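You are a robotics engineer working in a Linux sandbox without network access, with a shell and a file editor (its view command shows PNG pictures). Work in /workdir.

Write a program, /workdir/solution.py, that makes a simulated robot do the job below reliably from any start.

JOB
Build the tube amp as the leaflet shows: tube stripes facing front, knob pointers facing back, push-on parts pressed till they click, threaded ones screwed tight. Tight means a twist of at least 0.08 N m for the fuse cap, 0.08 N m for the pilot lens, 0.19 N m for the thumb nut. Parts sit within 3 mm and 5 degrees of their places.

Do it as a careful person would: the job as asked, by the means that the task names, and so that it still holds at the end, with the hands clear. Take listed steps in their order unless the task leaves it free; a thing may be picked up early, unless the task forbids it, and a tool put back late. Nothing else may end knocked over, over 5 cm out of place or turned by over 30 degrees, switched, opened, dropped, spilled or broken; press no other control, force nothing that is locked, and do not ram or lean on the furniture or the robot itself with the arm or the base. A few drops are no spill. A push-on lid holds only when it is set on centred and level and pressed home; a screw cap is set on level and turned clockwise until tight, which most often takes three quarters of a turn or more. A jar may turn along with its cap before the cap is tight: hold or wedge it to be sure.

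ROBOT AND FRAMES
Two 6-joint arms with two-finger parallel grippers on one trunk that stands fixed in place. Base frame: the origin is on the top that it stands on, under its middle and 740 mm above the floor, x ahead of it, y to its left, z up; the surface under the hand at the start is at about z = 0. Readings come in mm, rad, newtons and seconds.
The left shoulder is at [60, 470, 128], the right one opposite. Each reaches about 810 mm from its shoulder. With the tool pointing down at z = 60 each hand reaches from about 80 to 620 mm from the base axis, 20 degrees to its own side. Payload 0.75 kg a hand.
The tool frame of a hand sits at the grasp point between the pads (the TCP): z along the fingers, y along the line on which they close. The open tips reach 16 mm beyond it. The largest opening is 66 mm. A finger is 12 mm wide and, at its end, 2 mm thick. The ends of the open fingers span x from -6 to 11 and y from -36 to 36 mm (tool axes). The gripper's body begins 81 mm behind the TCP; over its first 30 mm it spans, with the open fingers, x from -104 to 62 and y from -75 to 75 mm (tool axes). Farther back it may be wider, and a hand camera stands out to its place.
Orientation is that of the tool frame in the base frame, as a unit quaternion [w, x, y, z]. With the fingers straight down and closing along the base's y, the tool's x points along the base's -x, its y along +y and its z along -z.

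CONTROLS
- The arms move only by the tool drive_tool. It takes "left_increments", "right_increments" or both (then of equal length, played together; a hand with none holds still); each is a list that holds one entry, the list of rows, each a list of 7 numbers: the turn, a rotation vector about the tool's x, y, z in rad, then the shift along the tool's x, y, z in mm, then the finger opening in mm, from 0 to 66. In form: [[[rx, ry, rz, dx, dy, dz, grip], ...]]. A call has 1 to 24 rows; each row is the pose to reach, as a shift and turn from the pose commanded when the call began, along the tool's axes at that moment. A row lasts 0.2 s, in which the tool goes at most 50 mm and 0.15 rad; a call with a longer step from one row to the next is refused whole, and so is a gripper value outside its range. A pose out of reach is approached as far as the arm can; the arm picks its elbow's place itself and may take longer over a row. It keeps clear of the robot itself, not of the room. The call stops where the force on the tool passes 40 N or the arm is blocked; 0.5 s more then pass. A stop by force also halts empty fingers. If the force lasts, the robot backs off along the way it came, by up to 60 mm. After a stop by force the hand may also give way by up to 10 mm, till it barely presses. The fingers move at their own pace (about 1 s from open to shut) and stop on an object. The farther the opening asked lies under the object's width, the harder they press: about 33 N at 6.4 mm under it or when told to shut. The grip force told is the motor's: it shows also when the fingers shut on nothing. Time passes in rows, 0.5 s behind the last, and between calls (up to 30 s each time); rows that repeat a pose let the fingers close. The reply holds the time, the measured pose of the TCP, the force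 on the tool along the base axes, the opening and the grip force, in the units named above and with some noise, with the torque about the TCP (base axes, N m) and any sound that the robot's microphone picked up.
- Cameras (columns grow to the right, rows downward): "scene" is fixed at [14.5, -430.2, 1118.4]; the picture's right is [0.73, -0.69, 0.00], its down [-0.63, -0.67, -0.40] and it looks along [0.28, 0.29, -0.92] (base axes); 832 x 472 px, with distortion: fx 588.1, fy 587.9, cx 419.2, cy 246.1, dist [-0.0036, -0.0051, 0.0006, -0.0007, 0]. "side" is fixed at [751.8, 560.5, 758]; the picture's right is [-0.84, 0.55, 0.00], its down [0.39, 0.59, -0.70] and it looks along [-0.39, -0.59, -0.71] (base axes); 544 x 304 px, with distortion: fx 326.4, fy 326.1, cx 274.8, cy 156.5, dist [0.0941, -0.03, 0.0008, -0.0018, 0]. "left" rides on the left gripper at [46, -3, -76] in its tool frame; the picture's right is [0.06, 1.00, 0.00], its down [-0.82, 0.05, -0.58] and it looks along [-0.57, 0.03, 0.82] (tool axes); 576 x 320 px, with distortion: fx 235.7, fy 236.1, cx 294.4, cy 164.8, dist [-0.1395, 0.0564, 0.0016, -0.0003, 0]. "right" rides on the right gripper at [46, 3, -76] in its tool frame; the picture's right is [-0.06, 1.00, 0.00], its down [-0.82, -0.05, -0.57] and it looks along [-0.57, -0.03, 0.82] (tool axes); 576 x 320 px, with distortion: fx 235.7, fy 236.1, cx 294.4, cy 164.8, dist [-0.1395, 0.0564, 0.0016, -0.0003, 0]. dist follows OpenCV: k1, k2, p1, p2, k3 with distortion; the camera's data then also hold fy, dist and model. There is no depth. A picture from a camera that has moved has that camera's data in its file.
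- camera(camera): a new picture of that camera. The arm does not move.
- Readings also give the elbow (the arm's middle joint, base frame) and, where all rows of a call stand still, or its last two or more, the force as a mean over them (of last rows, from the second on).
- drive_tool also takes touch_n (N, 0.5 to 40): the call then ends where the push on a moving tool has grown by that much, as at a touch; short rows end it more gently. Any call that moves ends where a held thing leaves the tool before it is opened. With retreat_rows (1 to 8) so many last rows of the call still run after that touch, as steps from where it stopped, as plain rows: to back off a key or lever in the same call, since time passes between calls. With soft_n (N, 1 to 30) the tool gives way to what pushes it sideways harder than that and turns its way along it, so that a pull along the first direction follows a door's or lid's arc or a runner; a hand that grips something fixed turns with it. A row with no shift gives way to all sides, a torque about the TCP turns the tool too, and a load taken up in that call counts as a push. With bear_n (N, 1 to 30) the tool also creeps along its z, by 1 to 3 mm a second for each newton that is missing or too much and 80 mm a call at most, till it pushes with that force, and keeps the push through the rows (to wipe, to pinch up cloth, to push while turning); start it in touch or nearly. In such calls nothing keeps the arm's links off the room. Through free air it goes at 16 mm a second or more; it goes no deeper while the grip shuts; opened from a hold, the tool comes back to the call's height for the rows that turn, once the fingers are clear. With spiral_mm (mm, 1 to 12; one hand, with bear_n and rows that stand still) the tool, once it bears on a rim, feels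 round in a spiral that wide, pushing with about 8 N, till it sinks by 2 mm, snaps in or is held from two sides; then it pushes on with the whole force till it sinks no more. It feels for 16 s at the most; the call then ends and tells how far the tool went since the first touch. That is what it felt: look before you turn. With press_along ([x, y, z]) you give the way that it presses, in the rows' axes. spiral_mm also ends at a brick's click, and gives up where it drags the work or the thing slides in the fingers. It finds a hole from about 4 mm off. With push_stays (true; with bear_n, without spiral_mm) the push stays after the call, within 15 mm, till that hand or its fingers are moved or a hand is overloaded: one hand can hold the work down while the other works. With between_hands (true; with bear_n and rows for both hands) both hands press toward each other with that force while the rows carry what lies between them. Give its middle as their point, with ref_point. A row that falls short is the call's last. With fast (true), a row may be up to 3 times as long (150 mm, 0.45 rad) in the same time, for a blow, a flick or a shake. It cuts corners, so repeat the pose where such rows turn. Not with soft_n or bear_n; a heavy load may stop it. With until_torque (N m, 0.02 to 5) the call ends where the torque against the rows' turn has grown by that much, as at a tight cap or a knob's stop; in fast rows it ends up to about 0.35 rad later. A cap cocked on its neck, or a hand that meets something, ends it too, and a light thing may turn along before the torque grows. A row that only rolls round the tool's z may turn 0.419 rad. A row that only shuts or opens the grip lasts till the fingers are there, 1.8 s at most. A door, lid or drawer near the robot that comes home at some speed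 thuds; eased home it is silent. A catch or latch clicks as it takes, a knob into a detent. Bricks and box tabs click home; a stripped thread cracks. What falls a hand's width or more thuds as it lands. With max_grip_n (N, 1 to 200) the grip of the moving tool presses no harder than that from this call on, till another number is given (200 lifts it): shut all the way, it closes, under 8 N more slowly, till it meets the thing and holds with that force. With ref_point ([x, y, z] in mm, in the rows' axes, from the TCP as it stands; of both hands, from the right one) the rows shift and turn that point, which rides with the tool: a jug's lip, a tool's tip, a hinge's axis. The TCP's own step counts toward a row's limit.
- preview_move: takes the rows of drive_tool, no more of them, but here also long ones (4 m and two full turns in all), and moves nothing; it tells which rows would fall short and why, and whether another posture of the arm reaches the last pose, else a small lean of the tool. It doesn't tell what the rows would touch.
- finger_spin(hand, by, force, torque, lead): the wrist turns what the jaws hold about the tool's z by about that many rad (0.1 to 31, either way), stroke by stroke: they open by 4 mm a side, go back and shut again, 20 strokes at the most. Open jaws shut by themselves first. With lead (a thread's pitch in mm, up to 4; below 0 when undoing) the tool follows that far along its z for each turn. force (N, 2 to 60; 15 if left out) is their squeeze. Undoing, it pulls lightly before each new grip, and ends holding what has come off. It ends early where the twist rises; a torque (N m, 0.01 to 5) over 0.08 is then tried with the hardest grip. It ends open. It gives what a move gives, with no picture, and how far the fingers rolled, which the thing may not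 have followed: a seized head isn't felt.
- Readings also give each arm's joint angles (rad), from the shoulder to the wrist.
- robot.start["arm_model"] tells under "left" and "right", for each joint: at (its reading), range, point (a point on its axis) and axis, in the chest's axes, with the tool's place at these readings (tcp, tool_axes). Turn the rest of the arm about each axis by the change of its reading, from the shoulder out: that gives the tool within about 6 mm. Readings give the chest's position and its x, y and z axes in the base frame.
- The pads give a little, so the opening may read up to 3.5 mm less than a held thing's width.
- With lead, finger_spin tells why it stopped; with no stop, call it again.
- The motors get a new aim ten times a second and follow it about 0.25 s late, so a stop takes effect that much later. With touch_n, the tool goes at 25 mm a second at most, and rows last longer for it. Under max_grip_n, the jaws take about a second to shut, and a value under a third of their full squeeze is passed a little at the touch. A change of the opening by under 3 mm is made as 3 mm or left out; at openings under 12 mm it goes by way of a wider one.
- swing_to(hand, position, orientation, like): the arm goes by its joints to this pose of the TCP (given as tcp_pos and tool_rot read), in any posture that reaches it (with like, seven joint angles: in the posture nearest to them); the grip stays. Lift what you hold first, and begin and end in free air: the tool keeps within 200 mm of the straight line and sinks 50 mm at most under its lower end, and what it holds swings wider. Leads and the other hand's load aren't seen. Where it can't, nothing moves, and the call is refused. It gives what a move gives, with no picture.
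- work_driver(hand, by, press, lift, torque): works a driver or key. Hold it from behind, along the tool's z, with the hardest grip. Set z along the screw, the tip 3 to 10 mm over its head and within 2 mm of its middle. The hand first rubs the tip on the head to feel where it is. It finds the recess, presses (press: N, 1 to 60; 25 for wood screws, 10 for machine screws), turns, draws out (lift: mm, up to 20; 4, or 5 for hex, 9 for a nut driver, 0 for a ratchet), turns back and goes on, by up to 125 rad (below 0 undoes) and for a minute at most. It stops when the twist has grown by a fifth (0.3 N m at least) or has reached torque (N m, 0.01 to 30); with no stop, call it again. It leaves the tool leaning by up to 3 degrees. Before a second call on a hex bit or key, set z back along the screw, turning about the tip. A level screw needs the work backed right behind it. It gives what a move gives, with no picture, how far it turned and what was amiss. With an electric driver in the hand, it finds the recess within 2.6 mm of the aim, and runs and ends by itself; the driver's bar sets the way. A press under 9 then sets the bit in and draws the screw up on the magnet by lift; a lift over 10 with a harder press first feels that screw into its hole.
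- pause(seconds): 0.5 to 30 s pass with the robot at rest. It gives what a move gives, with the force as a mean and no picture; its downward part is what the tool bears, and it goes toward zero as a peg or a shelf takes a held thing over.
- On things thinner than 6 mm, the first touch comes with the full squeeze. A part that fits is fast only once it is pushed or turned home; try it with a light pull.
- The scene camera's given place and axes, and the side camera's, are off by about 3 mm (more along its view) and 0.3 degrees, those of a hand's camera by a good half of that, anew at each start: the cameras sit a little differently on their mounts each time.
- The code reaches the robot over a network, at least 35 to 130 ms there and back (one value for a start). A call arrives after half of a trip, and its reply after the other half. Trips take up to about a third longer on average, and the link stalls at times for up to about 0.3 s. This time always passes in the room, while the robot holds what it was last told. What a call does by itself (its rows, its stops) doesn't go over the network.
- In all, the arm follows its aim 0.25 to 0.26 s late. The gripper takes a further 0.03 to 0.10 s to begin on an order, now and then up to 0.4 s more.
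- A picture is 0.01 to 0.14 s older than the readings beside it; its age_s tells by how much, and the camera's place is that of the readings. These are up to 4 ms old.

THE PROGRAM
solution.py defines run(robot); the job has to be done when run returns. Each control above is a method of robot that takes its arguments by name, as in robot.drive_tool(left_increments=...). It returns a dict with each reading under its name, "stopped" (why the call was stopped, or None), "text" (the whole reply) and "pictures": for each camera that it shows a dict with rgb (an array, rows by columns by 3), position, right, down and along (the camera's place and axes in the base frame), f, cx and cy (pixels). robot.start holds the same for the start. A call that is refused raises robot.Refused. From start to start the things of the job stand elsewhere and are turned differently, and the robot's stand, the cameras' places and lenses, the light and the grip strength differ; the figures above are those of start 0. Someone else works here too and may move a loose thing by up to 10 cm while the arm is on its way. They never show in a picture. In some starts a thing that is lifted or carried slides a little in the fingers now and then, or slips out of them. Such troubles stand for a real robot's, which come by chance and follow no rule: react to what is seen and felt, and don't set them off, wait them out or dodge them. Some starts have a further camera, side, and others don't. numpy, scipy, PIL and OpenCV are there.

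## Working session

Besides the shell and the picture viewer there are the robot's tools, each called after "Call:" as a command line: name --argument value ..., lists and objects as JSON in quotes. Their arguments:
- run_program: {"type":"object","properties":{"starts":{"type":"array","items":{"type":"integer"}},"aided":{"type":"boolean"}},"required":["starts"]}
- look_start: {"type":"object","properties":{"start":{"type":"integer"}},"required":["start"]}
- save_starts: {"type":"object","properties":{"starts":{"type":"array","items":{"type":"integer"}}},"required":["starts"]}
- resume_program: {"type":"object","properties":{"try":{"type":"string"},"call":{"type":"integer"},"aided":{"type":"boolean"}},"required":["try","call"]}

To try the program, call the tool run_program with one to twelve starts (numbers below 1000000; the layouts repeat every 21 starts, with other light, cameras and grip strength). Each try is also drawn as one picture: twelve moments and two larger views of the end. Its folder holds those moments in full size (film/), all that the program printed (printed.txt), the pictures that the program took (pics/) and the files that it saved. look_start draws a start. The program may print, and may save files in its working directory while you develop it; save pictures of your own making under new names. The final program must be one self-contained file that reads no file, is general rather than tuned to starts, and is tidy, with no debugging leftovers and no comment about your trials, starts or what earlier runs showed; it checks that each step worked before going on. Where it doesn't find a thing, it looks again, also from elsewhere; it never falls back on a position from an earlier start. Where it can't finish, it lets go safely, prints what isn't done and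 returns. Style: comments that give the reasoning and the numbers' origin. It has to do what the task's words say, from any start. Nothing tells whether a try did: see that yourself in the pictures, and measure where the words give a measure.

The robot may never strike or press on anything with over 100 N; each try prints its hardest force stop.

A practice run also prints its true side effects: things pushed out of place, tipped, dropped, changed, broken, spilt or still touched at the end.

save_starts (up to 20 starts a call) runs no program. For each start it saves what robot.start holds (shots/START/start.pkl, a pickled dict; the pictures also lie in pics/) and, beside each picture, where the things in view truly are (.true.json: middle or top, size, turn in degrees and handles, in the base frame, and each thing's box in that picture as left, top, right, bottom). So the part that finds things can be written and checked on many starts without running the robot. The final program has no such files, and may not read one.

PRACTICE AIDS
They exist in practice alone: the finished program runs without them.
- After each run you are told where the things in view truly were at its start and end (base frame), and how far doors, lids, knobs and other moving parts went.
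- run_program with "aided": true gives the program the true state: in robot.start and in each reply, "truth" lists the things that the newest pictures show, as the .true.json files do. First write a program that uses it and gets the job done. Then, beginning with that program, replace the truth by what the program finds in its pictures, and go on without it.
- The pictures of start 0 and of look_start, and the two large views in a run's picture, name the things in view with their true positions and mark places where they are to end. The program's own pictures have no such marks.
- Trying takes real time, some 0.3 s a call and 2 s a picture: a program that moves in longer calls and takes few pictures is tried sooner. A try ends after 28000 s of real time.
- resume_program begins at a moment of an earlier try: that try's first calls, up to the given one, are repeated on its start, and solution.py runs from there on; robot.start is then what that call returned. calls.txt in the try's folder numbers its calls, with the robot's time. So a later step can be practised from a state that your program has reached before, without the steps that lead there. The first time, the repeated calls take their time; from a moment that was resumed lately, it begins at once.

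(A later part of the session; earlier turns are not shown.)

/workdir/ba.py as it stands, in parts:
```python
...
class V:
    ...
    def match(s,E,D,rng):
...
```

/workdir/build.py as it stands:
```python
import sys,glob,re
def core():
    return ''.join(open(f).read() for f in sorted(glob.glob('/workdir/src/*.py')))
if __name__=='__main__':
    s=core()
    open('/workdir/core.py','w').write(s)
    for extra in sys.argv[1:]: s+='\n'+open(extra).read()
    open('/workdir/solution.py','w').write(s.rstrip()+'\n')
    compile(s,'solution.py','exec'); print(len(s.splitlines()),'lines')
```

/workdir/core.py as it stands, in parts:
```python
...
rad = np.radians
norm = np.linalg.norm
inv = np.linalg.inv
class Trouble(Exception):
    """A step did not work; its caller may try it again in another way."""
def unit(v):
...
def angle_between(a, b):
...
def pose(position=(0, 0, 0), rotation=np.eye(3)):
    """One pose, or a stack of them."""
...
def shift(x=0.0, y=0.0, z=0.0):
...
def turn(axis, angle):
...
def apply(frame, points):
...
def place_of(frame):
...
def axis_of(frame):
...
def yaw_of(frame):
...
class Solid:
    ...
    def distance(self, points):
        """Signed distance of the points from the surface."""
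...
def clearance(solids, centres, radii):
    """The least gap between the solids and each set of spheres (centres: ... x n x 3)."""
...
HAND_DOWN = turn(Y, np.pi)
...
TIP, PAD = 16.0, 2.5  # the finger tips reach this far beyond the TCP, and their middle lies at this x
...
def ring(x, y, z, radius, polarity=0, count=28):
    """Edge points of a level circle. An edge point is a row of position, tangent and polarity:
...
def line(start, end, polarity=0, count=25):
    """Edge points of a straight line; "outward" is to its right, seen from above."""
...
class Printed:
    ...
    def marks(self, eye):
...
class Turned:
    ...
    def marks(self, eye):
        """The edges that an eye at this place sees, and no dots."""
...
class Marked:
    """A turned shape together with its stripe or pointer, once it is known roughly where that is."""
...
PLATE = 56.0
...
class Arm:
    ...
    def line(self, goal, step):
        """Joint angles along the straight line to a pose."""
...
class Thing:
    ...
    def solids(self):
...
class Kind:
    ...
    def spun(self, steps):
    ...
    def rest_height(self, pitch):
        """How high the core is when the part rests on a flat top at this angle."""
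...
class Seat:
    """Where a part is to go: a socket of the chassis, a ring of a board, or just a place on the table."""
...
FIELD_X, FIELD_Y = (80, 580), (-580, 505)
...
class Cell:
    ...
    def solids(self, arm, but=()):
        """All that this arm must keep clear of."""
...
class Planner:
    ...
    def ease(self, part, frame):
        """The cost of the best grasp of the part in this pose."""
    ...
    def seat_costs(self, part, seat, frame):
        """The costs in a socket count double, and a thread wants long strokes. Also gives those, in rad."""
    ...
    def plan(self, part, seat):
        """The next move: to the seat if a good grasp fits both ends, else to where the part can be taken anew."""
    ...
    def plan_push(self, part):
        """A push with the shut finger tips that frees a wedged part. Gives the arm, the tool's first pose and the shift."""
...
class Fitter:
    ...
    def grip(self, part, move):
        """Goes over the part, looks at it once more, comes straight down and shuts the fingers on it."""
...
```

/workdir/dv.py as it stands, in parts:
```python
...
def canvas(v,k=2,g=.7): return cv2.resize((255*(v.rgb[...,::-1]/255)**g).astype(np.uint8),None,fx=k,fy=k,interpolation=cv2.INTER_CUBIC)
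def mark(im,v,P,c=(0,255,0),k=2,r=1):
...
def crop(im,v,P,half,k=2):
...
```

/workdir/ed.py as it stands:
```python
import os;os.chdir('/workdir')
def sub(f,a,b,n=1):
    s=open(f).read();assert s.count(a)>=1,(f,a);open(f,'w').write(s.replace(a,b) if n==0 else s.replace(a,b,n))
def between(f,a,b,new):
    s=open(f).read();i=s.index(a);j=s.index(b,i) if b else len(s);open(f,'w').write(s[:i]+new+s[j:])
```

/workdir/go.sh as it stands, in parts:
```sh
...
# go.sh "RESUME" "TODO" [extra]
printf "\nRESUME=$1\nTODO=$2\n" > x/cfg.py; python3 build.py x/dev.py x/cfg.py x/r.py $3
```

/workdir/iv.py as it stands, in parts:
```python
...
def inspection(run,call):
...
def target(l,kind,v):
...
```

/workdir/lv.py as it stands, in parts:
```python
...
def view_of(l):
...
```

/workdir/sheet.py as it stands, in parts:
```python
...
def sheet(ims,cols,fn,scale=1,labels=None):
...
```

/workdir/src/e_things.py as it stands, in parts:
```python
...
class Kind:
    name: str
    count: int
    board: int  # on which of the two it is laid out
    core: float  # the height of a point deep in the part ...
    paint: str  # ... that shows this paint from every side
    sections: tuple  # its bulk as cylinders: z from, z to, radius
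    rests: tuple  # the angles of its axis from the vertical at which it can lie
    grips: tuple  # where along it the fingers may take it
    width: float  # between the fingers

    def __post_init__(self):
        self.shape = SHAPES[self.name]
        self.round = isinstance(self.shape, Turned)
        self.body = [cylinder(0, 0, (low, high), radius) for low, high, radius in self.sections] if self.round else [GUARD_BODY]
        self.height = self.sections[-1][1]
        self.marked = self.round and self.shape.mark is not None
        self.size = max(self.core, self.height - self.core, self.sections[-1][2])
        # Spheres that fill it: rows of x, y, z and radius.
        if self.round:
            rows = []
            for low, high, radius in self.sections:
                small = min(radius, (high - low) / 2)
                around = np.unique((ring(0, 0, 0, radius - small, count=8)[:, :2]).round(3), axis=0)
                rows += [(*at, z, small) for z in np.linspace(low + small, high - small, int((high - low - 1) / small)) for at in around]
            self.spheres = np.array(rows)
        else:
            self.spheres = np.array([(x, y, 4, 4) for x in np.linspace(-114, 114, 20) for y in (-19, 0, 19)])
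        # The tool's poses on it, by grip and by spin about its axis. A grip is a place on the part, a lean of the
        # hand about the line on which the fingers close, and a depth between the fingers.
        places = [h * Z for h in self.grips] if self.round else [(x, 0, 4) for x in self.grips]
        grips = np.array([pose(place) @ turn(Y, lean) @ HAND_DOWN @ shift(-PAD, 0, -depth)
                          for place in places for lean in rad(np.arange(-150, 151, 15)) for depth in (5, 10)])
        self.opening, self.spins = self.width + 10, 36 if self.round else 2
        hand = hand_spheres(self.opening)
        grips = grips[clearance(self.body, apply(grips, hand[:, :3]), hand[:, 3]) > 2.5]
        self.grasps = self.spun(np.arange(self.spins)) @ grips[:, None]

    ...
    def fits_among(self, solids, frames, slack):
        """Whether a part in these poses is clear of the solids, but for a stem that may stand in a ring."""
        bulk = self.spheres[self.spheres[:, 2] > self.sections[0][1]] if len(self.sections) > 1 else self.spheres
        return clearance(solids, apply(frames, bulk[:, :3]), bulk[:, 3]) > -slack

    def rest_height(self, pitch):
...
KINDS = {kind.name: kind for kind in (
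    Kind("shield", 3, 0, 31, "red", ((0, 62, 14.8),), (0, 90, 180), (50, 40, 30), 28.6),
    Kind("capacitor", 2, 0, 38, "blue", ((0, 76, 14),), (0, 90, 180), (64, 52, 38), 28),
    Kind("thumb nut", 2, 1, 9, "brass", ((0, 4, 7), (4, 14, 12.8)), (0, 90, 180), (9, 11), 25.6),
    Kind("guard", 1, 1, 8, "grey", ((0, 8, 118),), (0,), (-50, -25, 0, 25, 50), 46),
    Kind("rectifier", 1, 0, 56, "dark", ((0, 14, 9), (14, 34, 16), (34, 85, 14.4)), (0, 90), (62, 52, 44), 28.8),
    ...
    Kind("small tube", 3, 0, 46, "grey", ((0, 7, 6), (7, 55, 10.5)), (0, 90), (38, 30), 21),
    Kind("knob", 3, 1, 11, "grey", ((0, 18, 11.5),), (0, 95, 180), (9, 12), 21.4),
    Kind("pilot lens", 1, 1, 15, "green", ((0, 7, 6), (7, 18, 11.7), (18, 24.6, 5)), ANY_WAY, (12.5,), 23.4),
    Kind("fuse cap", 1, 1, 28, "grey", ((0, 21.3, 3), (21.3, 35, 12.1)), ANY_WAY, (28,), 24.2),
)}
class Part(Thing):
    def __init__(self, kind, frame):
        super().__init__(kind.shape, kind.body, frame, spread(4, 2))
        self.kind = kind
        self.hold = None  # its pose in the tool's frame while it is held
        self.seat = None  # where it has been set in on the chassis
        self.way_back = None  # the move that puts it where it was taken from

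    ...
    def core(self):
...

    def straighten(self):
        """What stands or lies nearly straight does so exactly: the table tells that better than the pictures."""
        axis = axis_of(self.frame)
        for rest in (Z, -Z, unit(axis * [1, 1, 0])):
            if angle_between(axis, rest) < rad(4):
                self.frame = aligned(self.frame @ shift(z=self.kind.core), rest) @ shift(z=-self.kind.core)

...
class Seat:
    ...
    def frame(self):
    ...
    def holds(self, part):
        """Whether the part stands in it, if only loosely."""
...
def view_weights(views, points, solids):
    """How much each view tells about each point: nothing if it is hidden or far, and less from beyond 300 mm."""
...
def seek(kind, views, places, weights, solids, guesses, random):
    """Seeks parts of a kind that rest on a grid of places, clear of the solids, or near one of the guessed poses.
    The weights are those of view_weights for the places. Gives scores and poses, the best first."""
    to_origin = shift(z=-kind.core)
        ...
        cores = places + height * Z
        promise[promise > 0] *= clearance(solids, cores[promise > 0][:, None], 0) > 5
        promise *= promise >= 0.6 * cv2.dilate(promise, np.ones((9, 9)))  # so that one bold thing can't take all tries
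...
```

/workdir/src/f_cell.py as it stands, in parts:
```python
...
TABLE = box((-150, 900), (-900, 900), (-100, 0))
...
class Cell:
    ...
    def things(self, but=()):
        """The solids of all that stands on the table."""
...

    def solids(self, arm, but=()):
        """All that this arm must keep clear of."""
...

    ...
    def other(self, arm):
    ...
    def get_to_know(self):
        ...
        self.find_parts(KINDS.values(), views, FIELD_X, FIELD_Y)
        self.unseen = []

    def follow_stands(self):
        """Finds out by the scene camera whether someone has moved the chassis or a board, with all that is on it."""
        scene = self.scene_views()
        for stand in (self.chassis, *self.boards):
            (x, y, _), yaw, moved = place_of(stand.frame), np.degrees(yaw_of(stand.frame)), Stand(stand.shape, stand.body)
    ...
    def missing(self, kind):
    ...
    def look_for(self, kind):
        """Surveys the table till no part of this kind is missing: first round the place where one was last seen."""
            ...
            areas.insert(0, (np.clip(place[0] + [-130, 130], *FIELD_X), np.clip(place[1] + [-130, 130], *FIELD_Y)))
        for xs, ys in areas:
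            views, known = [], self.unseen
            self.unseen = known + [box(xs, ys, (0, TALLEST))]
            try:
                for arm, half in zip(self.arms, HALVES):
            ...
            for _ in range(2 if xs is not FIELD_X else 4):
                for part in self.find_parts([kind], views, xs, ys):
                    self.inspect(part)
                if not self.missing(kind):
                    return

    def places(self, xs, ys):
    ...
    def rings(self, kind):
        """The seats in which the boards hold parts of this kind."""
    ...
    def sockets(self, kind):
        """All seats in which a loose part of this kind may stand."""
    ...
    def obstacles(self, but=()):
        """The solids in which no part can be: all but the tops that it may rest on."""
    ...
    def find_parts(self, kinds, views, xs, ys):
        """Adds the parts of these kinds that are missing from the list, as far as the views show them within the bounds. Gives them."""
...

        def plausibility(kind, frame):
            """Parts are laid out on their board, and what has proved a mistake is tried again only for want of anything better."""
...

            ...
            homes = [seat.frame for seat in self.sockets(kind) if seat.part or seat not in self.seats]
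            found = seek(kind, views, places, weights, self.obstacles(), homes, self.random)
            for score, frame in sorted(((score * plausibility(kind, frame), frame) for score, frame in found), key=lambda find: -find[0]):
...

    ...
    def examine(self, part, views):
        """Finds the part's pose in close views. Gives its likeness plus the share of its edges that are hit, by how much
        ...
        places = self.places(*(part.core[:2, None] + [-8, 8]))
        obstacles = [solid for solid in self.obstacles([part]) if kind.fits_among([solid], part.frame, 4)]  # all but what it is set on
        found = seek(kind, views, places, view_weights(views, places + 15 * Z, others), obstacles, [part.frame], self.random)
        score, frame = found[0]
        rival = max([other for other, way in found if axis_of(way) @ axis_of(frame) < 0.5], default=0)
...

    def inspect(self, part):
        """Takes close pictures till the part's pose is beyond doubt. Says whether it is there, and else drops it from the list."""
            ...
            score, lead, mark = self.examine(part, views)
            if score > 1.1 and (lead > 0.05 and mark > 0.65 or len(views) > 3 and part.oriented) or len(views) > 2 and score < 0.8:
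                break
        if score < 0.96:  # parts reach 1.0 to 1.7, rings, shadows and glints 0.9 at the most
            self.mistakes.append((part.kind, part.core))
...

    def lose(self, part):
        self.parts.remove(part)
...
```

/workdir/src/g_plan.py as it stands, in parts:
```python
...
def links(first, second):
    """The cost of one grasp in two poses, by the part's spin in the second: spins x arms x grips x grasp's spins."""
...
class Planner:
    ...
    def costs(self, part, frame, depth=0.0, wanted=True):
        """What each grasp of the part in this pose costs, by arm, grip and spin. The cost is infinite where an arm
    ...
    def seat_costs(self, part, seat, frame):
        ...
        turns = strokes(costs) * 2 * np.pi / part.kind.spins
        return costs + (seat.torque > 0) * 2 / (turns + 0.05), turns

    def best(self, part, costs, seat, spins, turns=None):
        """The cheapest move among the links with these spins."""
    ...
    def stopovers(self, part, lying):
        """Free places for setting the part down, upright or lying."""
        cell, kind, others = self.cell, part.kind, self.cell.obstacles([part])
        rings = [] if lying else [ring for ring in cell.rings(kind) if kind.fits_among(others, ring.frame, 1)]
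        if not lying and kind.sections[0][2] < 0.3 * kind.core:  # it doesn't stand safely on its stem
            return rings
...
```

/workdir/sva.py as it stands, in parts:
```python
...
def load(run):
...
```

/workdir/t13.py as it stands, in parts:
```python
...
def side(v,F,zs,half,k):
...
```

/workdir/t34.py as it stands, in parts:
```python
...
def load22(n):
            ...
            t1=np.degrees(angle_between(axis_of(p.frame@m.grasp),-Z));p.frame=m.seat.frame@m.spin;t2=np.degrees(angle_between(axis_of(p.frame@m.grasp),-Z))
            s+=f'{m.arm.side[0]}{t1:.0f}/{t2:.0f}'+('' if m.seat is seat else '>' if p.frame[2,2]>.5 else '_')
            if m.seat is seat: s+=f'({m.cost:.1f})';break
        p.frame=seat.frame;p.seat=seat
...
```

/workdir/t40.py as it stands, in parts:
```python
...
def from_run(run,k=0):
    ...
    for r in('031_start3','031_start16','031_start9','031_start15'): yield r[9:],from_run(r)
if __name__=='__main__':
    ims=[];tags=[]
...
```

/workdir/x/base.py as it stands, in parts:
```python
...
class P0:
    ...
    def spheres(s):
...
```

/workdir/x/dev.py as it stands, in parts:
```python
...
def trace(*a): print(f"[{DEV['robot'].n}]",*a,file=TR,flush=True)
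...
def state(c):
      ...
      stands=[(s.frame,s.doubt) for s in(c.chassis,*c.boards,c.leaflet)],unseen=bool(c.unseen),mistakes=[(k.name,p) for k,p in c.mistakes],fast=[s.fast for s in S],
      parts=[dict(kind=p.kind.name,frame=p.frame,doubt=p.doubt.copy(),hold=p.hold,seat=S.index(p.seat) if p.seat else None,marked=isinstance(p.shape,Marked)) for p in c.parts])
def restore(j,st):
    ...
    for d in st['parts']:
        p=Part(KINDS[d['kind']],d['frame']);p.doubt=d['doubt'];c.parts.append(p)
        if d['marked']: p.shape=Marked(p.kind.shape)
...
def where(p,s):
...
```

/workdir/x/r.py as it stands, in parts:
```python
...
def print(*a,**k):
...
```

```bash
cd /workdir; cat > /tmp/e.py <<'E'
from ed import *
sub('src/e_things.py','''        """Whether a part in these poses is clear of the solids, but for a stem that may stand in a ring."""
        bulk = self.spheres[self.spheres[:, 2] > self.sections[0][1]] if len(self.sections) > 1 else self.spheres
        return clearance(solids, apply(frames, bulk[:, :3]), bulk[:, 3]) > -slack
''','''        """Whether a part in these poses is clear of the solids, but for a stem that may stand in a round one."""
        centres, radii = apply(frames, self.spheres[:, :3]), self.spheres[:, 3]
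        bulk = self.spheres[:, 2] > self.sections[0][1] * (len(self.sections) > 1)
        return np.minimum(clearance([solid for solid in solids if solid.round], centres[..., bulk, :], radii[bulk]),
                          clearance([solid for solid in solids if not solid.round], centres, radii)) > -slack
''')
sub('src/e_things.py','cores[promise > 0][:, None], 0) > 5','cores[promise > 0][:, None], 0) > 3')
sub('src/f_cell.py','found = seek(kind, views, places, weights, self.obstacles(), homes, self.random)','found = seek(kind, views, places, weights, self.furniture + self.things(), homes, self.random)')
sub('src/f_cell.py','''        obstacles = [solid for solid in self.obstacles([part]) if kind.fits_among([solid], part.frame, 4)]  # all but what it is set on
        found = seek(kind, views, places, view_weights(views, places + 15 * Z, others), obstacles, [part.frame], self.random)
''','''        solids = [TABLE] + [solid for solid in others if kind.fits_among([solid], part.frame, 4)]  # all but what it is set on
        found = seek(kind, views, places, view_weights(views, places + 15 * Z, others), solids, [part.frame], self.random)
''')
E
python3 /tmp/e.py; python3 build.py; cat > t54.py <<'E'
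# competitive examination of inspected small parts
from iv import *
from t40 import from_run
import re
SM=('thumb nut','knob','pilot lens','fuse cap')
def inspections(run):
    for l in open(f'runs/{run}/trace.txt'):
        m=re.match(r'\[(\d+)\] INSPECT (TROUBLE the )?(.{5})',l)
        if m: yield int(m.group(1)),bool(m.group(2)),m.group(3)
for run in sys.argv[1:]:
    seen=[]
    for call,bad,name in inspections(run):
        if name not in('fuse ','pilot'): continue
        ls=inspection(run,call)
        if len(ls)<2: continue
        c=from_run(run,ls[0]['call']);V=[view_of(l) for l in ls];t=target(ls[0],name.strip(),V[0]);p=min(c.parts,key=lambda p:norm(p.core-t.core)+50*(p.kind is not t.kind))
        if any(norm(p.core-s)<15 for s in seen) or len(seen)>3: continue
        seen.append(p.core);c.parts.remove(p);out=[]
        for n in SM:
            k=KINDS[n];q=Part(k,p.frame@shift(z=p.kind.core-k.core));r=c.examine(q,V);out.append(f"{n[0]}{100*r[0]:.0f},{100*r[1]:.0f}/{np.degrees(angle_between(axis_of(q.frame),Z)):.0f}")
        print(run[:3],run[9:],call,'X' if bad else ' ',name,f'v{len(V)}',p.core.round(),*out,flush=True)
E
(python3 t54.py 033_start7 033_start8 033_start4 033_start9 032_start9 032_start1 032_start6 > /tmp/a.txt & python3 t54.py 033_start2 033_start5 033_start10 033_start11 032_start2 032_start3 032_start4 032_start15 > /tmp/b.txt; wait); cat /tmp/a.txt /tmp/b.txt
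```

```text
2109 lines
033 7 128   fuse  v2 [ 496. -393.   15.] t74,0/163 k110,6/13 p121,25/139 f106,1/54
033 7 161 X fuse  v5 [129. 187.   9.] t71,1/6 k97,3/7 p111,12/88 f83,8/168
033 7 182 X fuse  v3 [188.  55.  73.] t51,0/105 k68,0/106 p59,2/168 f77,1/55
033 7 264 X fuse  v4 [ 373. -126.   71.] t74,20/22 k94,5/31 p72,4/131 f61,27/8
033 8 140 X fuse  v5 [ 487. -307.   11.] t69,1/13 k89,4/15 p95,1/95 f91,5/172
033 8 164 X fuse  v4 [ 364. -327.   30.] t70,0/10 k161,23/1 p97,14/163 f96,13/9
033 8 231 X fuse  v3 [ 400. -261.   12.] t81,4/105 k56,1/136 p72,9/159 f81,1/16
033 8 249   fuse  v2 [ 370. -279.   13.] t81,8/43 k146,11/93 p92,10/153 f120,10/100
033 4 136   fuse  v3 [ 483. -295.    7.] t72,0/176 k100,2/14 p93,12/175 f124,13/179
033 9 127   fuse  v2 [ 429. -330.   40.] t62,7/123 k96,24/17 p84,1/5 f137,28/1
033 9 148   fuse  v2 [127. 189.  11.] t61,1/2 k94,2/13 p69,4/163 f135,21/90
033 9 253   pilot v4 [ 490. -384.   -3.] t69,1/21 k97,8/4 p113,17/138 f88,5/146
033 9 277   pilot v2 [  80. -243.   12.] t80,1/91 k101,1/163 p116,11/89 f91,1/133
032 9 135   fuse  v4 [ 428. -332.   37.] t76,17/4 k93,40/13 p74,20/8 f134,45/1
032 9 162   fuse  v2 [127. 189.  11.] t69,1/104 k103,1/16 p78,6/114 f145,26/91
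032 9 254 X pilot v3 [562. 548.  14.] t68,2/115 k96,4/63 p82,2/90 f89,3/63
032 9 271 X pilot v3 [464. 529.   9.] t68,1/121 k85,1/28 p76,6/127 f91,2/53
032 1 128   fuse  v2 [ 492. -318.    9.] t61,0/93 k92,3/12 p72,11/125 f119,9/88
032 1 156   fuse  v2 [114. 107.  13.] t73,1/93 k87,1/6 p79,4/170 f142,25/90
032 1 282   pilot v2 [ 438. -376.   27.] t92,7/6 k102,30/17 p146,30/4 f109,3/2
032 6 131   fuse  v2 [ 464. -377.   19.] t74,2/92 k98,7/157 p75,6/122 f140,17/90
032 6 153   fuse  v2 [ 433. -325.   38.] t66,6/3 k98,25/5 p68,4/6 f141,30/3
032 6 242   pilot v2 [ 408. -410.   17.] t73,0/88 k101,4/177 p123,9/91 f88,1/120
033 2 129   fuse  v2 [ 488. -360.    5.] t56,0/79 k96,1/90 p73,5/176 f123,15/90
033 2 156   fuse  v2 [ 80. 123.  10.] t73,1/90 k93,5/26 p71,8/126 f142,23/90
033 2 236   pilot v2 [ 408. -341.   19.] t76,1/165 k91,0/8 p125,14/89 f90,4/86
033 2 256   pilot v2 [  79. -180.   10.] t67,0/17 k89,1/8 p121,11/92 f102,1/126
033 5 124   fuse  v2 [ 404. -274.   10.] t59,1/62 k87,6/39 p73,9/147 f120,20/91
033 5 205   pilot v2 [ 389. -377.   25.] t77,1/177 k100,4/8 p139,17/4 f72,1/127
033 10 131   fuse  v2 [ 425. -258.   10.] t69,0/92 k91,2/17 p75,9/126 f144,22/90
033 10 208   pilot v2 [ 454. -376.   26.] t73,6/176 k89,4/9 p149,21/9 f88,5/144
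033 11 136   fuse  v2 [ 431. -301.   20.] t69,3/104 k90,2/19 p85,3/170 f127,11/89
033 11 157   fuse  v2 [ 239. -229.   10.] t74,0/89 k93,1/13 p73,8/166 f139,18/89
033 11 174   fuse  v2 [  81. -212.   10.] t73,0/20 k97,0/175 p76,4/144 f140,13/90
033 11 198   fuse  v2 [ 429. -327.   31.] t61,1/82 k103,1/16 p90,15/164 f131,10/2
032 2 135 X fuse  v3 [303. 190.  25.] t48,10/10 k80,6/14 p74,3/141 f63,30/12
032 2 158 X fuse  v3 [441. 129.  23.] t52,0/86 k64,2/38 p54,6/150 f58,10/51
032 2 222 X fuse  v3 [265.  38.  70.] t43,1/120 k83,3/170 p77,12/148 f54,1/143
032 2 254 X fuse  v3 [243.  93.  82.] t55,2/97 k80,2/83 p85,16/165 f58,3/8
032 3 140   fuse  v2 [ 405. -349.   22.] t69,0/19 k89,8/169 p79,12/108 f132,22/90
032 3 158   fuse  v4 [ 385. -326.   20.] t38,1/101 k85,8/8 p60,3/159 f80,4/50
032 3 180   fuse  v2 [161. 125.  11.] t58,0/16 k92,0/16 p59,7/123 f121,10/91
032 3 287   pilot v2 [ 462. -372.   23.] t76,3/168 k90,5/5 p139,20/3 f83,5/139
032 4 139 X fuse  v3 [294. 305.  29.] t46,10/34 k74,28/17 p55,13/5 f78,34/12
032 4 195 X fuse  v5 [271. 437.  11.] t55,1/85 k15,0/159 p53,3/117 f30,1/90
032 4 216 X fuse  v3 [270. 466.  -7.] t60,1/60 k84,4/125 p78,1/138 f94,1/65
032 4 242 X fuse  v5 [295. 320.  37.] t57,11/14 k71,31/19 p62,8/13 f78,23/7
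032 15 131   fuse  v2 [ 447. -303.   20.] t68,0/91 k94,0/9 p79,9/170 f138,17/88
032 15 156   fuse  v2 [ 80. 141.   9.] t78,0/85 k89,8/29 p78,8/113 f142,22/90
032 15 240   pilot v2 [ 414. -353.   28.] t85,2/178 k106,14/22 p147,16/8 f96,4/177
```

```bash
cd /workdir; cat > t55.py <<'E'
from iv import *
from t40 import from_run
ims=[];tags=[]
for a in sys.argv[2:]:
    run,call,name=a.split(':');ls=inspection(run,int(call));c=from_run(run,ls[0]['call']);V=[view_of(l) for l in ls];t=target(ls[0],name,V[0]);p=min(c.parts,key=lambda p:norm(p.core-t.core)+50*(p.kind is not t.kind));c.parts.remove(p)
    k=KINDS[sys.argv[1]];q=Part(k,p.frame@shift(z=p.kind.core-k.core))
    for i in range(3): r=c.examine(q,V);print(a,np.round(r,2),q.core.round(1),axis_of(q.frame).round(2),'leaflet',c.leaflet.solids()[0].distance(q.core).round(1))
    for v in (V+[None]*5)[:5]:
        if v is None: ims.append(np.zeros((240,240,3),np.uint8));continue
        im=canvas(v,3);e,_=q.shape.marks(apply(inv(q.frame),[v.eye])[0]);mark(im,v,apply(q.frame,e[:,:3]),(0,255,255),3,r=1);mark(im,v,apply(c.leaflet.frame,line((0,205,0),(0,-205,0),0,200)[:,:3]),(255,0,0),3,r=1);ims.append(crop(im,v,q.core,40,3))
sheet(ims,5,'v/a.png',1,['']*len(ims))
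E
python3 t55.py "pilot lens" 033_start8:140:fuse 033_start7:128:fuse 033_start9:253:pilot 033_start7:161:fuse
```

```text
033_start8:140:fuse [1. 0. 1.] [ 496.7 -306.2   12.8] [ 1.   0.1 -0. ] leaflet 15.7
033_start8:140:fuse [1.1 0.  1. ] [ 496.7 -306.3   12.8] [ 1.   0.1 -0. ] leaflet 15.7
033_start8:140:fuse [1.1 0.  1. ] [ 496.7 -306.2   12.8] [ 1.   0.1 -0. ] leaflet 15.7
033_start7:128:fuse [1.2 0.2 1. ] [ 502.4 -391.1    9.1] [ 0.7 -0.1 -0.8] leaflet 15.4
033_start7:128:fuse [1.2 0.2 1. ] [ 502.2 -391.2    8.4] [ 0.6 -0.1 -0.8] leaflet 15.3
033_start7:128:fuse [1.2 0.2 1. ] [ 502.  -391.1    9.3] [ 0.7 -0.1 -0.8] leaflet 15.9
033_start9:253:pilot [1.1 0.2 1. ] [ 492.6 -381.1   10.5] [ 0.6 -0.1 -0.8] leaflet 17.7
033_start9:253:pilot [1.1 0.2 1. ] [ 493.1 -380.9   11.7] [ 0.7 -0.1 -0.7] leaflet 17.9
033_start9:253:pilot [1.1 0.2 1. ] [ 493.  -380.8   11.7] [ 0.7 -0.  -0.7] leaflet 17.9
033_start7:161:fuse [1.1 0.1 1. ] [126.9 186.4  12.9] [0. 1. 0.] leaflet 530.9
033_start7:161:fuse [1.1 0.1 1. ] [126.9 186.3  12.9] [0. 1. 0.] leaflet 530.8
033_start7:161:fuse [1.2 0.2 1. ] [126.9 186.4  13. ] [0. 1. 0.] leaflet 530.9
```

View /workdir/v/a.png

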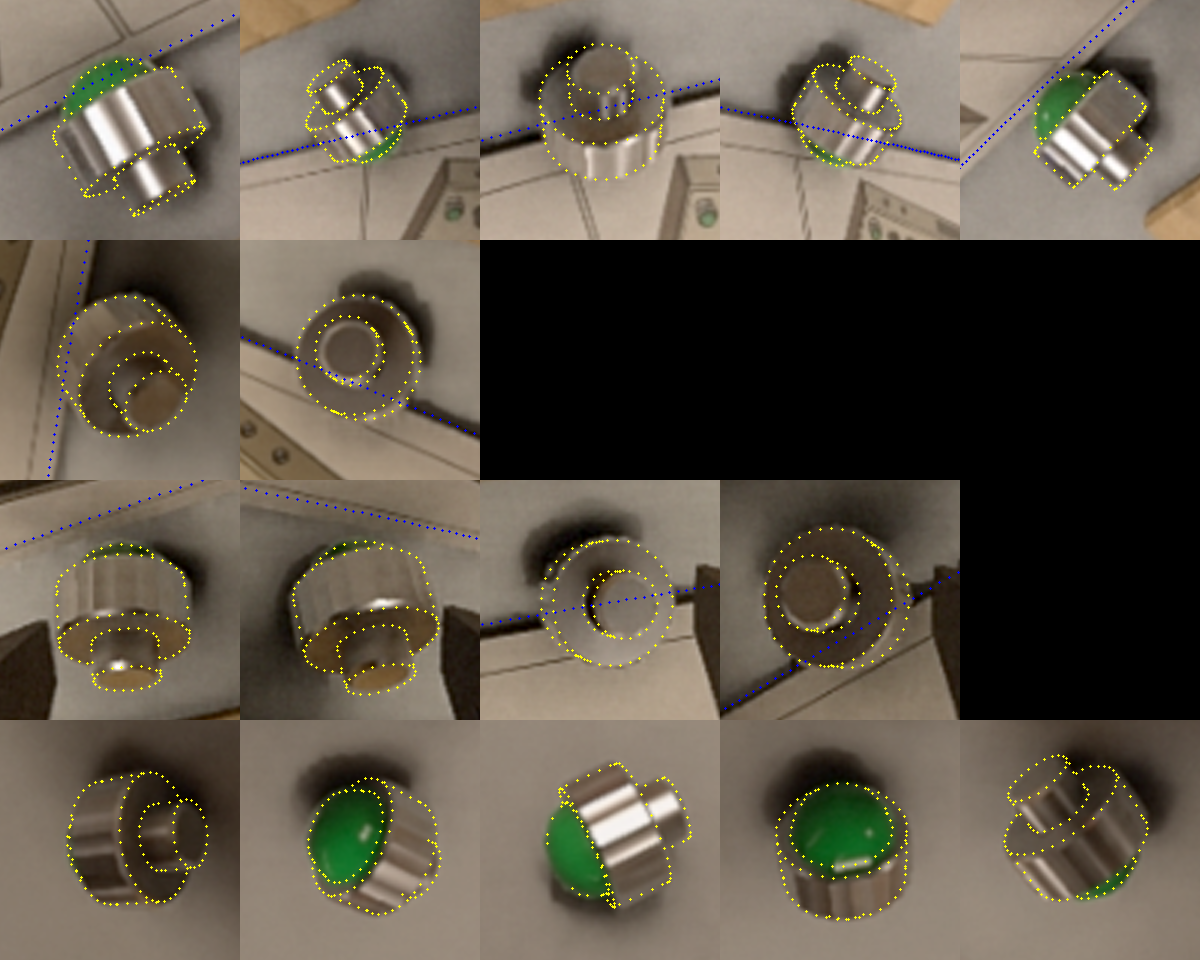

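```bash
cd /workdir; cat > t56.py <<'E'
import re,sys,glob,collections
D=collections.defaultdict(list)
for f in glob.glob(f'runs/{sys.argv[1]}/trace.txt'):
    last=None
    for l in open(f):
        m=re.match(r'\[(\d+)\] EXAMINE (.*) v(\d) \[(-?\d+), (-?\d+), (-?\d+)\]',l)
        if m: last=m
        if ' INSPECT ' in l and last and 'TROUBLE' not in l: D[last.group(2)].append((int(last.group(4)),int(last.group(3))));last=None
for k,v in D.items(): s=sorted(x[0] for x in v);print(k,len(v),s[:6],s[len(s)//2],s[-1],'views',collections.Counter(x[1] for x in v))
E
python3 t56.py "033_start*"; cat > t57.py <<'E'
from t40 import *
for run in ('033_start11',):
    c=from_run(run,140);P=Planner(c);print(place_of(c.chassis.frame),np.degrees(yaw_of(c.chassis.frame)))
    for s in c.seats:
        p=Part(s.kind,s.frame);co,tu=P.seat_costs(p,s,s.frame);print(s.kind.name,place_of(s.frame).round(),co.min((1,2)).round(1),[round(norm((place_of(s.frame)-a.shoulder)[:2])) for a in c.arms],tu[np.isfinite(co)].max(initial=0).round(1))
E
python3 t57.py
```

```text
fuse cap 65 [99, 100, 106, 110, 115, 116] 136 152 views Counter({2: 57, 5: 4, 3: 3, 4: 1})
pilot lens 7 [111, 114, 120, 122, 142, 148] 122 149 views Counter({2: 6, 4: 1})
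knob 13 [154, 155, 155, 156, 156, 157] 158 163 views Counter({2: 13})
small tube 12 [129, 132, 132, 135, 135, 136] 136 146 views Counter({2: 12})
shield 16 [137, 138, 142, 148, 149, 151] 155 173 views Counter({2: 16})
capacitor 13 [150, 152, 153, 154, 157, 157] 160 168 views Counter({2: 11, 3: 2})
power tube 12 [120, 123, 127, 130, 131, 131] 136 148 views Counter({2: 5, 5: 3, 4: 3, 3: 1})
rectifier 6 [129, 132, 140, 144, 145, 146] 144 146 views Counter({2: 3, 4: 2, 5: 1})
guard 4 [158, 161, 166, 166] 166 166 views Counter({2: 4})
thumb nut 11 [144, 146, 151, 155, 156, 157] 157 168 views Counter({2: 11})
[316. -18.   0.] -178.00000000000003
fuse cap [468.  69.  58.] [ 0.9 41.5] [572, 676] 2.8
pilot lens [156.  58.  59.] [0.5 2.8] [423, 537] 5.6
knob [280.  53.  59.] [0. 0.] [471, 567] 5.6
knob [241.  51.  59.] [0. 0.] [456, 552] 3.3
knob [202.  50.  59.] [0. 0.] [443, 539] 3.3
small tube [418.  46.  58.] [0.1 0.4] [555, 628] 5.1
small tube [372.  44.  58.] [0.1 0.1] [528, 601] 5.6
small tube [326.  42.  58.] [0.1 0.1] [503, 577] 5.8
shield [418.  46.  56.] [0.1 0.4] [555, 628] 3.0
shield [372.  44.  56.] [0.1 0.4] [528, 601] 5.6
shield [326.  42.  56.] [0.1 0.1] [503, 577] 5.8
capacitor [348. -91.  56.] [0.4 0.1] [630, 476] 5.8
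capacitor [290. -93.  56.] [0.4 0.1] [608, 441] 5.8
power tube [374. -16.  57.] [0.1 0.1] [579, 552] 2.3
power tube [316. -18.  57.] [0.1 0.1] [551, 519] 5.6
rectifier [258. -20.  57.] [0.1 0.1] [528, 492] 2.4
guard [316. -18. 160.] [0.1 0. ] [551, 519] 3.1
thumb nut [420. -14. 168.] [1.8 1.4] [603, 581] 2.4
thumb nut [212. -22. 168.] [0.4 1.2] [515, 473] 5.6
```

```bash
cd /workdir
cat > /tmp/e.py <<'E'
from ed import *
E_='src/e_things.py';F='src/f_cell.py';G='src/g_plan.py';J='src/i_job.py'
sub(E_,'''        """Whether a part in these poses is clear of the solids, but for a stem that may stand in a round one."""
        centres, radii = apply(frames, self.spheres[:, :3]), self.spheres[:, 3]
        bulk = self.spheres[:, 2] > self.sections[0][1] * (len(self.sections) > 1)
        return np.minimum(clearance([solid for solid in solids if solid.round], centres[..., bulk, :], radii[bulk]),
                          clearance([solid for solid in solids if not solid.round], centres, radii)) > -slack
''','''        """Whether a part in these poses is clear of the solids."""
        return clearance(solids, apply(frames, self.spheres[:, :3]), self.spheres[:, 3]) > -slack

    def apart_from(self, solids, frames):
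        """Those of the solids that a part in none of these poses stands in or over."""
        return [solid for solid in solids if all(self.fits_among([solid], frame, 3) for frame in frames)]
''')
sub(E_,'''    width: float  # between the fingers
''','''    width: float  # between the fingers
    clutter: float = 0.96  # the most that rings, shadows and glints score as this part in close pictures
    twin: str = ""  # what it may be taken for from afar
''')
sub(E_,'''        places = [h * Z for h in self.grips] if self.round else [(x, 0, 4) for x in self.grips]
        grips = np.array([pose(place) @ turn(Y, lean) @ HAND_DOWN @ shift(-PAD, 0, -depth)
                          for place in places for lean in rad(np.arange(-150, 151, 15)) for depth in (5, 10)])
''','''        places = [h * Z for h in self.grips] if self.round else [(x, 0, 4) for x in self.grips]
        ways = list(itertools.product(places, range(-150, 151, 15)))
        if self.round and self.height < 40:  # where a small part stands on its head, the tips must stay off the table
            ways += itertools.product([(self.height - 11) * Z], range(135, 226, 15))
        grips = np.array([pose(place) @ turn(Y, rad(lean)) @ HAND_DOWN @ shift(-PAD, 0, -depth) for place, lean in ways for depth in (5, 10)])
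''')
sub(E_,'(9, 12), 21.4),','(9, 12), 21.4, clutter=1.2),')
sub(E_,'ANY_WAY, (12.5,), 23.4),','ANY_WAY, (12.5,), 23.4, twin="fuse cap"),')
sub(E_,'ANY_WAY, (28,), 24.2),','ANY_WAY[1:], (28,), 24.2, twin="pilot lens"),')
sub(E_,'''        self.kind = kind
        self.hold = None''','''        self.kind = kind
        self.sure = False  # whether close pictures have shown that it is of this kind
        self.hold = None''')
sub(E_,'''    def straighten(self):''','''    def taken_for(self, kind):
        """A part of another kind in its place."""
        return Part(kind, self.frame @ shift(z=self.kind.core - kind.core))

    def straighten(self):''')
sub(F,'''            found = seek(kind, views, places, weights, self.furniture + self.things(), homes, self.random)
            for score, frame in sorted(((score * plausibility(kind, frame), frame) for score, frame in found), key=lambda find: -find[0]):
                others = [solid for part in self.parts if not part.seat for solid in part.solids()]
                if self.missing(kind) and score > 0.25 and kind.fits_among(others, frame, 5):
''','''            fixed = self.furniture + kind.apart_from(self.things([part for part in self.parts if not part.seat]), homes)
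            found = seek(kind, views, places, weights, fixed + self.loose_solids(), homes, self.random)
            for score, frame in sorted(((score * plausibility(kind, frame), frame) for score, frame in found), key=lambda find: -find[0]):
                if self.missing(kind) and score > 0.25 and kind.fits_among(self.loose_solids(), frame, 5):
''')
sub(F,'''    def solids(self, arm, but=()):''','''    def loose_solids(self, but=()):
        return [solid for part in self.parts if not part.seat and part not in but for solid in part.solids()]

    def solids(self, arm, but=()):''')
sub(F,'''        solids = [TABLE] + [solid for solid in others if kind.fits_among([solid], part.frame, 4)]  # all but what it is set on
''','''        solids = [TABLE] + kind.apart_from(others, [part.frame] + [seat.frame for seat in self.sockets(kind) if seat.holds(part)])
''')
between(F,'''        if score < 0.96:  # parts reach''','''    def lose(self''','''        if score < part.kind.clutter:
            self.mistakes.append((part.kind, part.core))
        if self.is_twin(part, views, score):
            return False
        if score < part.kind.clutter:
            self.unseen += part.solids() if score > 0.85 else []  # something may be there all the same
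            self.lose(part)
            return False
        part.straighten()
        part.sure = True
        return True

    def is_twin(self, part, views, score):
        """Whether the close views show the part's twin rather than itself. If so, the two change names in the list."""
        kind = KINDS.get(part.kind.twin)
        listed = [other for other in self.parts if other.kind is kind]
        if not kind or part.sure or any(other.sure for other in listed):
            return False
        twin, rest = part.taken_for(kind), [other for other in self.parts if other not in (part, *listed)]
        self.parts[self.parts.index(part)] = twin
        twin.sure = self.examine(twin, views)[0] > max(score, kind.clutter)
        self.parts = rest + ([twin] + [other.taken_for(part.kind) for other in listed] if twin.sure else [part] + listed)
        return twin.sure

''')
sub(F,'''            if score > 1.1 and (lead > 0.05 and mark > 0.65 or len(views) > 3 and part.oriented) or len(views) > 2 and score < 0.8:
''','''            clear = lead > 0.05 and mark > 0.65 or len(views) > 3 and part.oriented
            if clear and score > part.kind.clutter + 0.15 or len(views) > 2 and score < 0.8:
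''')
sub(F,'''        self.unseen = []

    def follow_stands''','''        self.unseen = []
        lens = KINDS["pilot lens"]  # if it hides its dome, the fuse cap may have been taken for it
        if not all(self.inspect(part) for part in list(self.parts) if part.kind is lens):
            self.look_for(lens)

    def follow_stands''')
sub(F,'''        for xs, ys in areas:
            views, known''','''        for xs, ys in areas:
            if not self.missing(kind):
                return
            views, known''')
sub(F,'''                for part in self.find_parts([kind], views, xs, ys):
                    self.inspect(part)
                if not self.missing(kind):
                    return
''','''                for part in self.find_parts([kind], views, xs, ys) if self.missing(kind) else ():
                    self.inspect(part)
''')
sub(G,'''        rings = [] if lying else [ring for ring in cell.rings(kind) if kind.fits_among(others, ring.frame, 1)]
''','''        rings = [] if lying else [ring for ring in cell.rings(kind) if kind.fits_among(cell.loose_solids([part]), ring.frame, 1)]
''')
sub(G,'(seat.torque > 0) * 2 / (turns + 0.05), turns','(seat.torque > 0) * 2.5 / (turns + 0.3), turns')
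E
python3 /tmp/e.py; python3 build.py; grep -n "fits_among" src/*.py
```

```text
2142 lines
src/e_things.py:105:    def fits_among(self, solids, frames, slack):
src/e_things.py:111:        return [solid for solid in solids if all(self.fits_among([solid], frame, 3) for frame in frames)]
src/e_things.py:292:        left = kind.fits_among(solids, frames @ to_origin, 6 if kind.round else 30)
src/e_things.py:310:        scores -= ~kind.fits_among(solids, tried @ to_origin, 4)
src/f_cell.py:327:                if self.missing(kind) and score > 0.25 and kind.fits_among(self.loose_solids(), frame, 5):
src/g_plan.py:98:        rings = [] if lying else [ring for ring in cell.rings(kind) if kind.fits_among(cell.loose_solids([part]), ring.frame, 1)]
```

```bash
cd /workdir; python3 - <<'E'
from ed import *
sub('x/dev.py',"marked=isinstance(p.shape,Marked))","marked=isinstance(p.shape,Marked),sure=p.sure)")
sub('x/dev.py',"p.doubt=d['doubt'];c.parts.append(p)","p.doubt=d['doubt'];p.sure=d.get('sure',d['seat'] is not None);c.parts.append(p)")
E
cat > t58.py <<'E'
# kinematic planning from random rest poses
from t40 import *
import t34
R={0:'023',1:'032',2:'033',3:'032',4:'033',5:'033',6:'032',7:'033',8:'033',9:'033',10:'033',11:'033',15:'032',16:'032'}
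def cell(n): return from_run(f'{R[n]}_start{n}') if n in R else t34.load22(n)
def solve(c,P,p,seat):
    s=''
    for k in range(6):
        try:
            if P.ease(p,p.frame)>5.5: a,t,push=P.plan_push(p);p.frame=pose(push-6*unit(push))@p.frame;s+=f' push{norm(push):.0f}';continue
            m=P.plan(p,seat)
        except Trouble as e: return s+' FAIL '+str(e)[:22]
        t1=np.degrees(angle_between(axis_of(p.frame@m.grasp),-Z));p.frame=m.seat.frame@m.spin;t2=np.degrees(angle_between(axis_of(p.frame@m.grasp),-Z))
        s+=f' {m.arm.side[0]}{t1:.0f}/{t2:.0f}'+('' if m.seat is seat else '^' if p.frame[2,2]>.5 else '_')
        if m.seat is seat: return s+f'({m.cost:.1f})'
    return s+' FAIL loop'
if __name__=='__main__':
  for n in map(int,sys.argv[2:]):
    c=cell(n);P=Planner(c);rs=np.random.default_rng(n);t0=time.process_time();out=[]
    for name,i,pitches in {'f':[('fuse cap',0,(90,180,'own'))],'s':[('pilot lens',1,(90,140)),('knob',3,(95,180)),('thumb nut',17,(90,180))]}[sys.argv[1]]:
        k=KINDS[name];p=[p for p in c.parts if p.kind is k][0];f0=p.frame
        if k.marked: p.shape=Marked(k.shape)
        for pitch in pitches:
            if pitch=='own': p.frame=f0;p.straighten()
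            else:
              while 1:
                xy=np.array([rs.uniform(430,505),rs.uniform(-450,-260)]);pl=c.places(*np.repeat(xy[:,None],2,1))[0,0]
                p.frame=pose(pl+k.rest_height(rad(pitch))*Z)@turn(Z,rs.uniform(0,7))@turn(Y,rad(pitch))@shift(z=-k.core)@turn(Z,rs.uniform(0,7))
                if k.fits_among(c.things([p]),p.frame,.5): break
            at=p.core.round().astype(int);out.append(f'{name[:3]}{pitch}@{at[0]},{at[1]}'+solve(c,P,p,c.seats[i]))
        p.frame=f0
    print(n,f'{np.degrees(yaw_of(c.chassis.frame)):.0f}d {time.process_time()-t0:.0f}s',' | '.join(out),flush=True)
E
(python3 t58.py f 0 1 2 3 4 5 6 7 8 > /tmp/a.txt & python3 t58.py f 9 10 11 12 13 14 15 16 18 > /tmp/b.txt; wait); cat /tmp/a.txt /tmp/b.txt
```

```text
Traceback (most recent call last):
  File "/workdir/t58.py", line 18, in <module>
    for n in map(int,sys.argv[2:]):
                     ^^^
NameError: name 'sys' is not defined. Did you forget to import 'sys'?
Traceback (most recent call last):
  File "/workdir/t58.py", line 18, in <module>
    for n in map(int,sys.argv[2:]):
                     ^^^
NameError: name 'sys' is not defined. Did you forget to import 'sys'?
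```

```bash
cd /workdir; sed -i 's/^import t34$/import t34,sys/' t58.py; (python3 t58.py f 0 1 2 3 4 5 6 7 8 > /tmp/a.txt & python3 t58.py f 9 10 11 12 13 14 15 16 18 > /tmp/b.txt; wait); cat /tmp/a.txt /tmp/b.txt
```

```text
0 5d 4s fus90@478,-399 r15/15_ r30/60(3.2) | fus180@491,-277 r45/45_ r30/60^ r15/15(0.6) | fusown@387,-275 r45/45^ r15/15(0.6)
1 -175d 4s fus90@468,-269 r0/0_ l45/45(2.7) | fus180@455,-300 r45/45_ l45/45(3.5) | fusown@492,-318 r15/15_ l45/45(2.7)
2 -90d 4s fus90@450,-393 r15/15_ l45/45(3.0) | fus180@451,-325 r30/61_ l45/45(2.9) | fusown@488,-360 FAIL the fingers find no ro
3 165d 8s fus90@436,-405 r30/30_ l45/45(3.2) | fus180@451,-327 FAIL no way is found to bri | fusown@405,-349 push36 r30/30_ l45/45(3.2)
4 -84d 5s fus90@495,-347 r15/15_ l45/45(3.4) | fus180@462,-300 r30/60_ l45/45(2.9) | fusown@483,-295 r26/60_ l45/45(2.9)
5 -15d 4s fus90@434,-260 r45/45^ r15/15(0.6) | fus180@463,-265 r45/45_ r45/45^ r15/15(0.6) | fusown@404,-274 r6/0_ r45/45^ r15/15(0.6)
6 -90d 4s fus90@504,-330 FAIL the fingers find no ro | fus180@481,-427 FAIL no way is found to bri | fusown@464,-377 r46/45^ r15/15(1.1)
7 179d 3s fus90@477,-280 r18/15_ l45/45(3.0) | fus180@490,-361 r45/45_ l45/45(3.3) | fusown@496,-393 r30/30(6.0)
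8 -84d 4s fus90@455,-262 r15/15_ l45/45(3.4) | fus180@495,-376 r45/45_ l30/60(3.3) | fusown@487,-307 r18/30^ r15/15(0.9)
9 -169d 3s fus90@484,-276 r15/15_ l45/45(3.4) | fus180@454,-316 r45/45_ l45/45(4.3) | fusown@429,-330 r23/30(6.0)
10 9d 5s fus90@502,-411 r15/15_ l60/30(7.2) | fus180@462,-268 r45/45_ l15/15_ r30/60(3.0) | fusown@425,-258 r30/60(4.3)
11 -178d 9s fus90@440,-355 push66 r30/60(10.9) | fus180@441,-274 r45/45_ r30/60(10.7) | fusown@431,-301 r15/15_ r30/60(10.7)
12 6d 3s fus90@449,-270 r45/45^ r15/15(0.6) | fus180@456,-406 r45/45_ r45/45(2.9) | fusown@407,-323 r30/60^ r15/15(0.6)
13 -90d 4s fus90@498,-263 r10/0_ l45/45(3.3) | fus180@436,-367 r45/45_ l45/45(3.1) | fusown@249,248 l15/15(1.0)
14 -179d 8s fus90@478,-346 push51 r15/15_ l45/45(3.0) | fus180@479,-310 r30/61_ l30/60(4.6) | fusown@346,-394 r19/15_ l45/45(3.0)
15 0d 3s fus90@482,-295 r30/60^ r15/15(0.6) | fus180@473,-422 FAIL no way is found to bri | fusown@447,-303 r18/15_ r30/60(4.2)
16 6d 14s fus90@477,-446 r10/10_ l0/0_ r30/60(3.0) | fus180@480,-419 FAIL the fingers find no ro | fusown@441,-312 r0/10_ l0/0_ r30/60(3.0)
18 -90d 7s fus90@460,-314 push21 r0/0_ l45/45(2.9) | fus180@503,-343 r45/45_ l30/60(3.1) | fusown@376,-408 r30/60^ r15/15(1.1)
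```

```bash
cd /workdir; cat > /tmp/e.py <<'E'
from ed import *
G='src/g_plan.py'
between(G,'''    def stopovers(self, part, lying):''','''    def plan(self, part, seat):''','''    def stopovers(self, part, pitch):
        """Free places for setting the part down with its axis at this angle from the vertical."""
        cell, kind, others = self.cell, part.kind, self.cell.obstacles([part])
        rings = [] if pitch else [ring for ring in cell.rings(kind) if kind.fits_among(cell.loose_solids([part]), ring.frame, 1)]
        if not pitch and kind.sections[0][2] < 0.3 * kind.core:  # it doesn't stand safely on its stem
            return rings
        places = cell.places(FIELD_X, FIELD_Y)
        reach = np.ones((int(kind.size / 2) + 3,) * 2)
        flat = cv2.erode(places[..., 2], reach) == cv2.dilate(places[..., 2], reach)
        places = places[::4, ::4][(flat & (places[..., 2] < PLATE))[::4, ::4]]
        room = np.min([solid.distance(places + 15 * Z) for solid in others], 0)
        out = np.array([norm(places - arm.shoulder, axis=1) for arm in cell.arms])
        merits = np.where((room > kind.size * np.sin(pitch) + 30) & (out.min(0) > 250), np.minimum(room, 90) - out.max(0) / 10, -np.inf)
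        frames, yaws = [], np.arange(0, 360, 60 if np.sin(pitch) > 0.1 else 360)
        while np.isfinite(merits).any() and len(frames) < max(6 * len(yaws), 10):
            place = places[merits.argmax()]
            merits[norm(places - place, axis=1) < 80] = -np.inf
            rests = turn(Z, rad(yaws + 30 * (len(frames) % 12 == 6))) @ turn(Y, pitch)
            frames += list(pose(place + kind.rest_height(pitch) * Z) @ rests @ shift(z=-kind.core))
        return rings + [Seat(kind, None, frame) for frame in frames]

''')
between(G,'''        for lying, enough in ((False''','''        if np.isinf(move.cost):
            raise Trouble(f"no way is found''','''        # Upright is best. What is upside down and hemmed in may first have to go to a freer place as it is.
        for pitch, enough in ((0, 3), (np.pi / 2, 8), (angle_between(axis_of(part.frame), Z), 99)):
            for stop in self.stopovers(part, pitch) if move.cost > enough else ():
                between = self.costs(part, stop.frame, stop.depth, wanted)
                onward = links(there, between).min((1, 2, 3))
                if not part.oriented:  # the mark must come round to the other side
                    onward = 4 + (stop.frame @ kind.spun(spins))[:, :3, 1] @ (part.frame @ level)[:3, 1] + 6 * pitch
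                # Where two moves won't do either, at least the part should get more upright.
                onward = np.minimum(onward if kind.marked else np.full(kind.spins, onward.min()), 20 + 3 * pitch + self.cell.random.uniform())
                way = self.best(part, links(here, between) + 1.5 + onward[:, None, None, None], stop, spins)
                move = min(move, way, key=lambda option: option.cost)
''')
E
python3 /tmp/e.py; python3 build.py; cat > t59.py <<'E'
from t58 import *
ims=[];tags=[]
for n in (3,6,15,16):
    c=cell(n);P=Planner(c);rs=np.random.default_rng(n);k=KINDS['fuse cap'];p=[p for p in c.parts if p.kind is k][0]
    for pitch in (90,180):
        while 1:
            xy=np.array([rs.uniform(430,505),rs.uniform(-450,-260)]);pl=c.places(*np.repeat(xy[:,None],2,1))[0,0]
            p.frame=pose(pl+k.rest_height(rad(pitch))*Z)@turn(Z,rs.uniform(0,7))@turn(Y,rad(pitch))@shift(z=-k.core)@turn(Z,rs.uniform(0,7))
            if k.fits_among(c.things([p]),p.frame,.5): break
        im=top(c,p,60,2.5);s=solve(c,P,p,c.seats[0]);print(n,pitch,s)
        if 'FAIL' in s or 'push' in s: ims.append(im);tags.append(f'{n} {pitch}')
sheet(ims,4,'v/a.png',1,tags)
E
python3 t59.py
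```

```text
2143 lines
3 90  r30/30_ l45/45(3.2)
3 180  r15/15_ l45/45_ l45/45(3.2)
6 90  FAIL the fingers find no ro
6 180  r15/15_ l45/45_ l45/45(3.1)
15 90  r30/60^ r15/15(0.6)
15 180  r15/15_ l45/45_ r30/60(3.2)
16 90  r10/10_ l0/0_ r30/60(3.0)
16 180  FAIL the fingers find no ro
```

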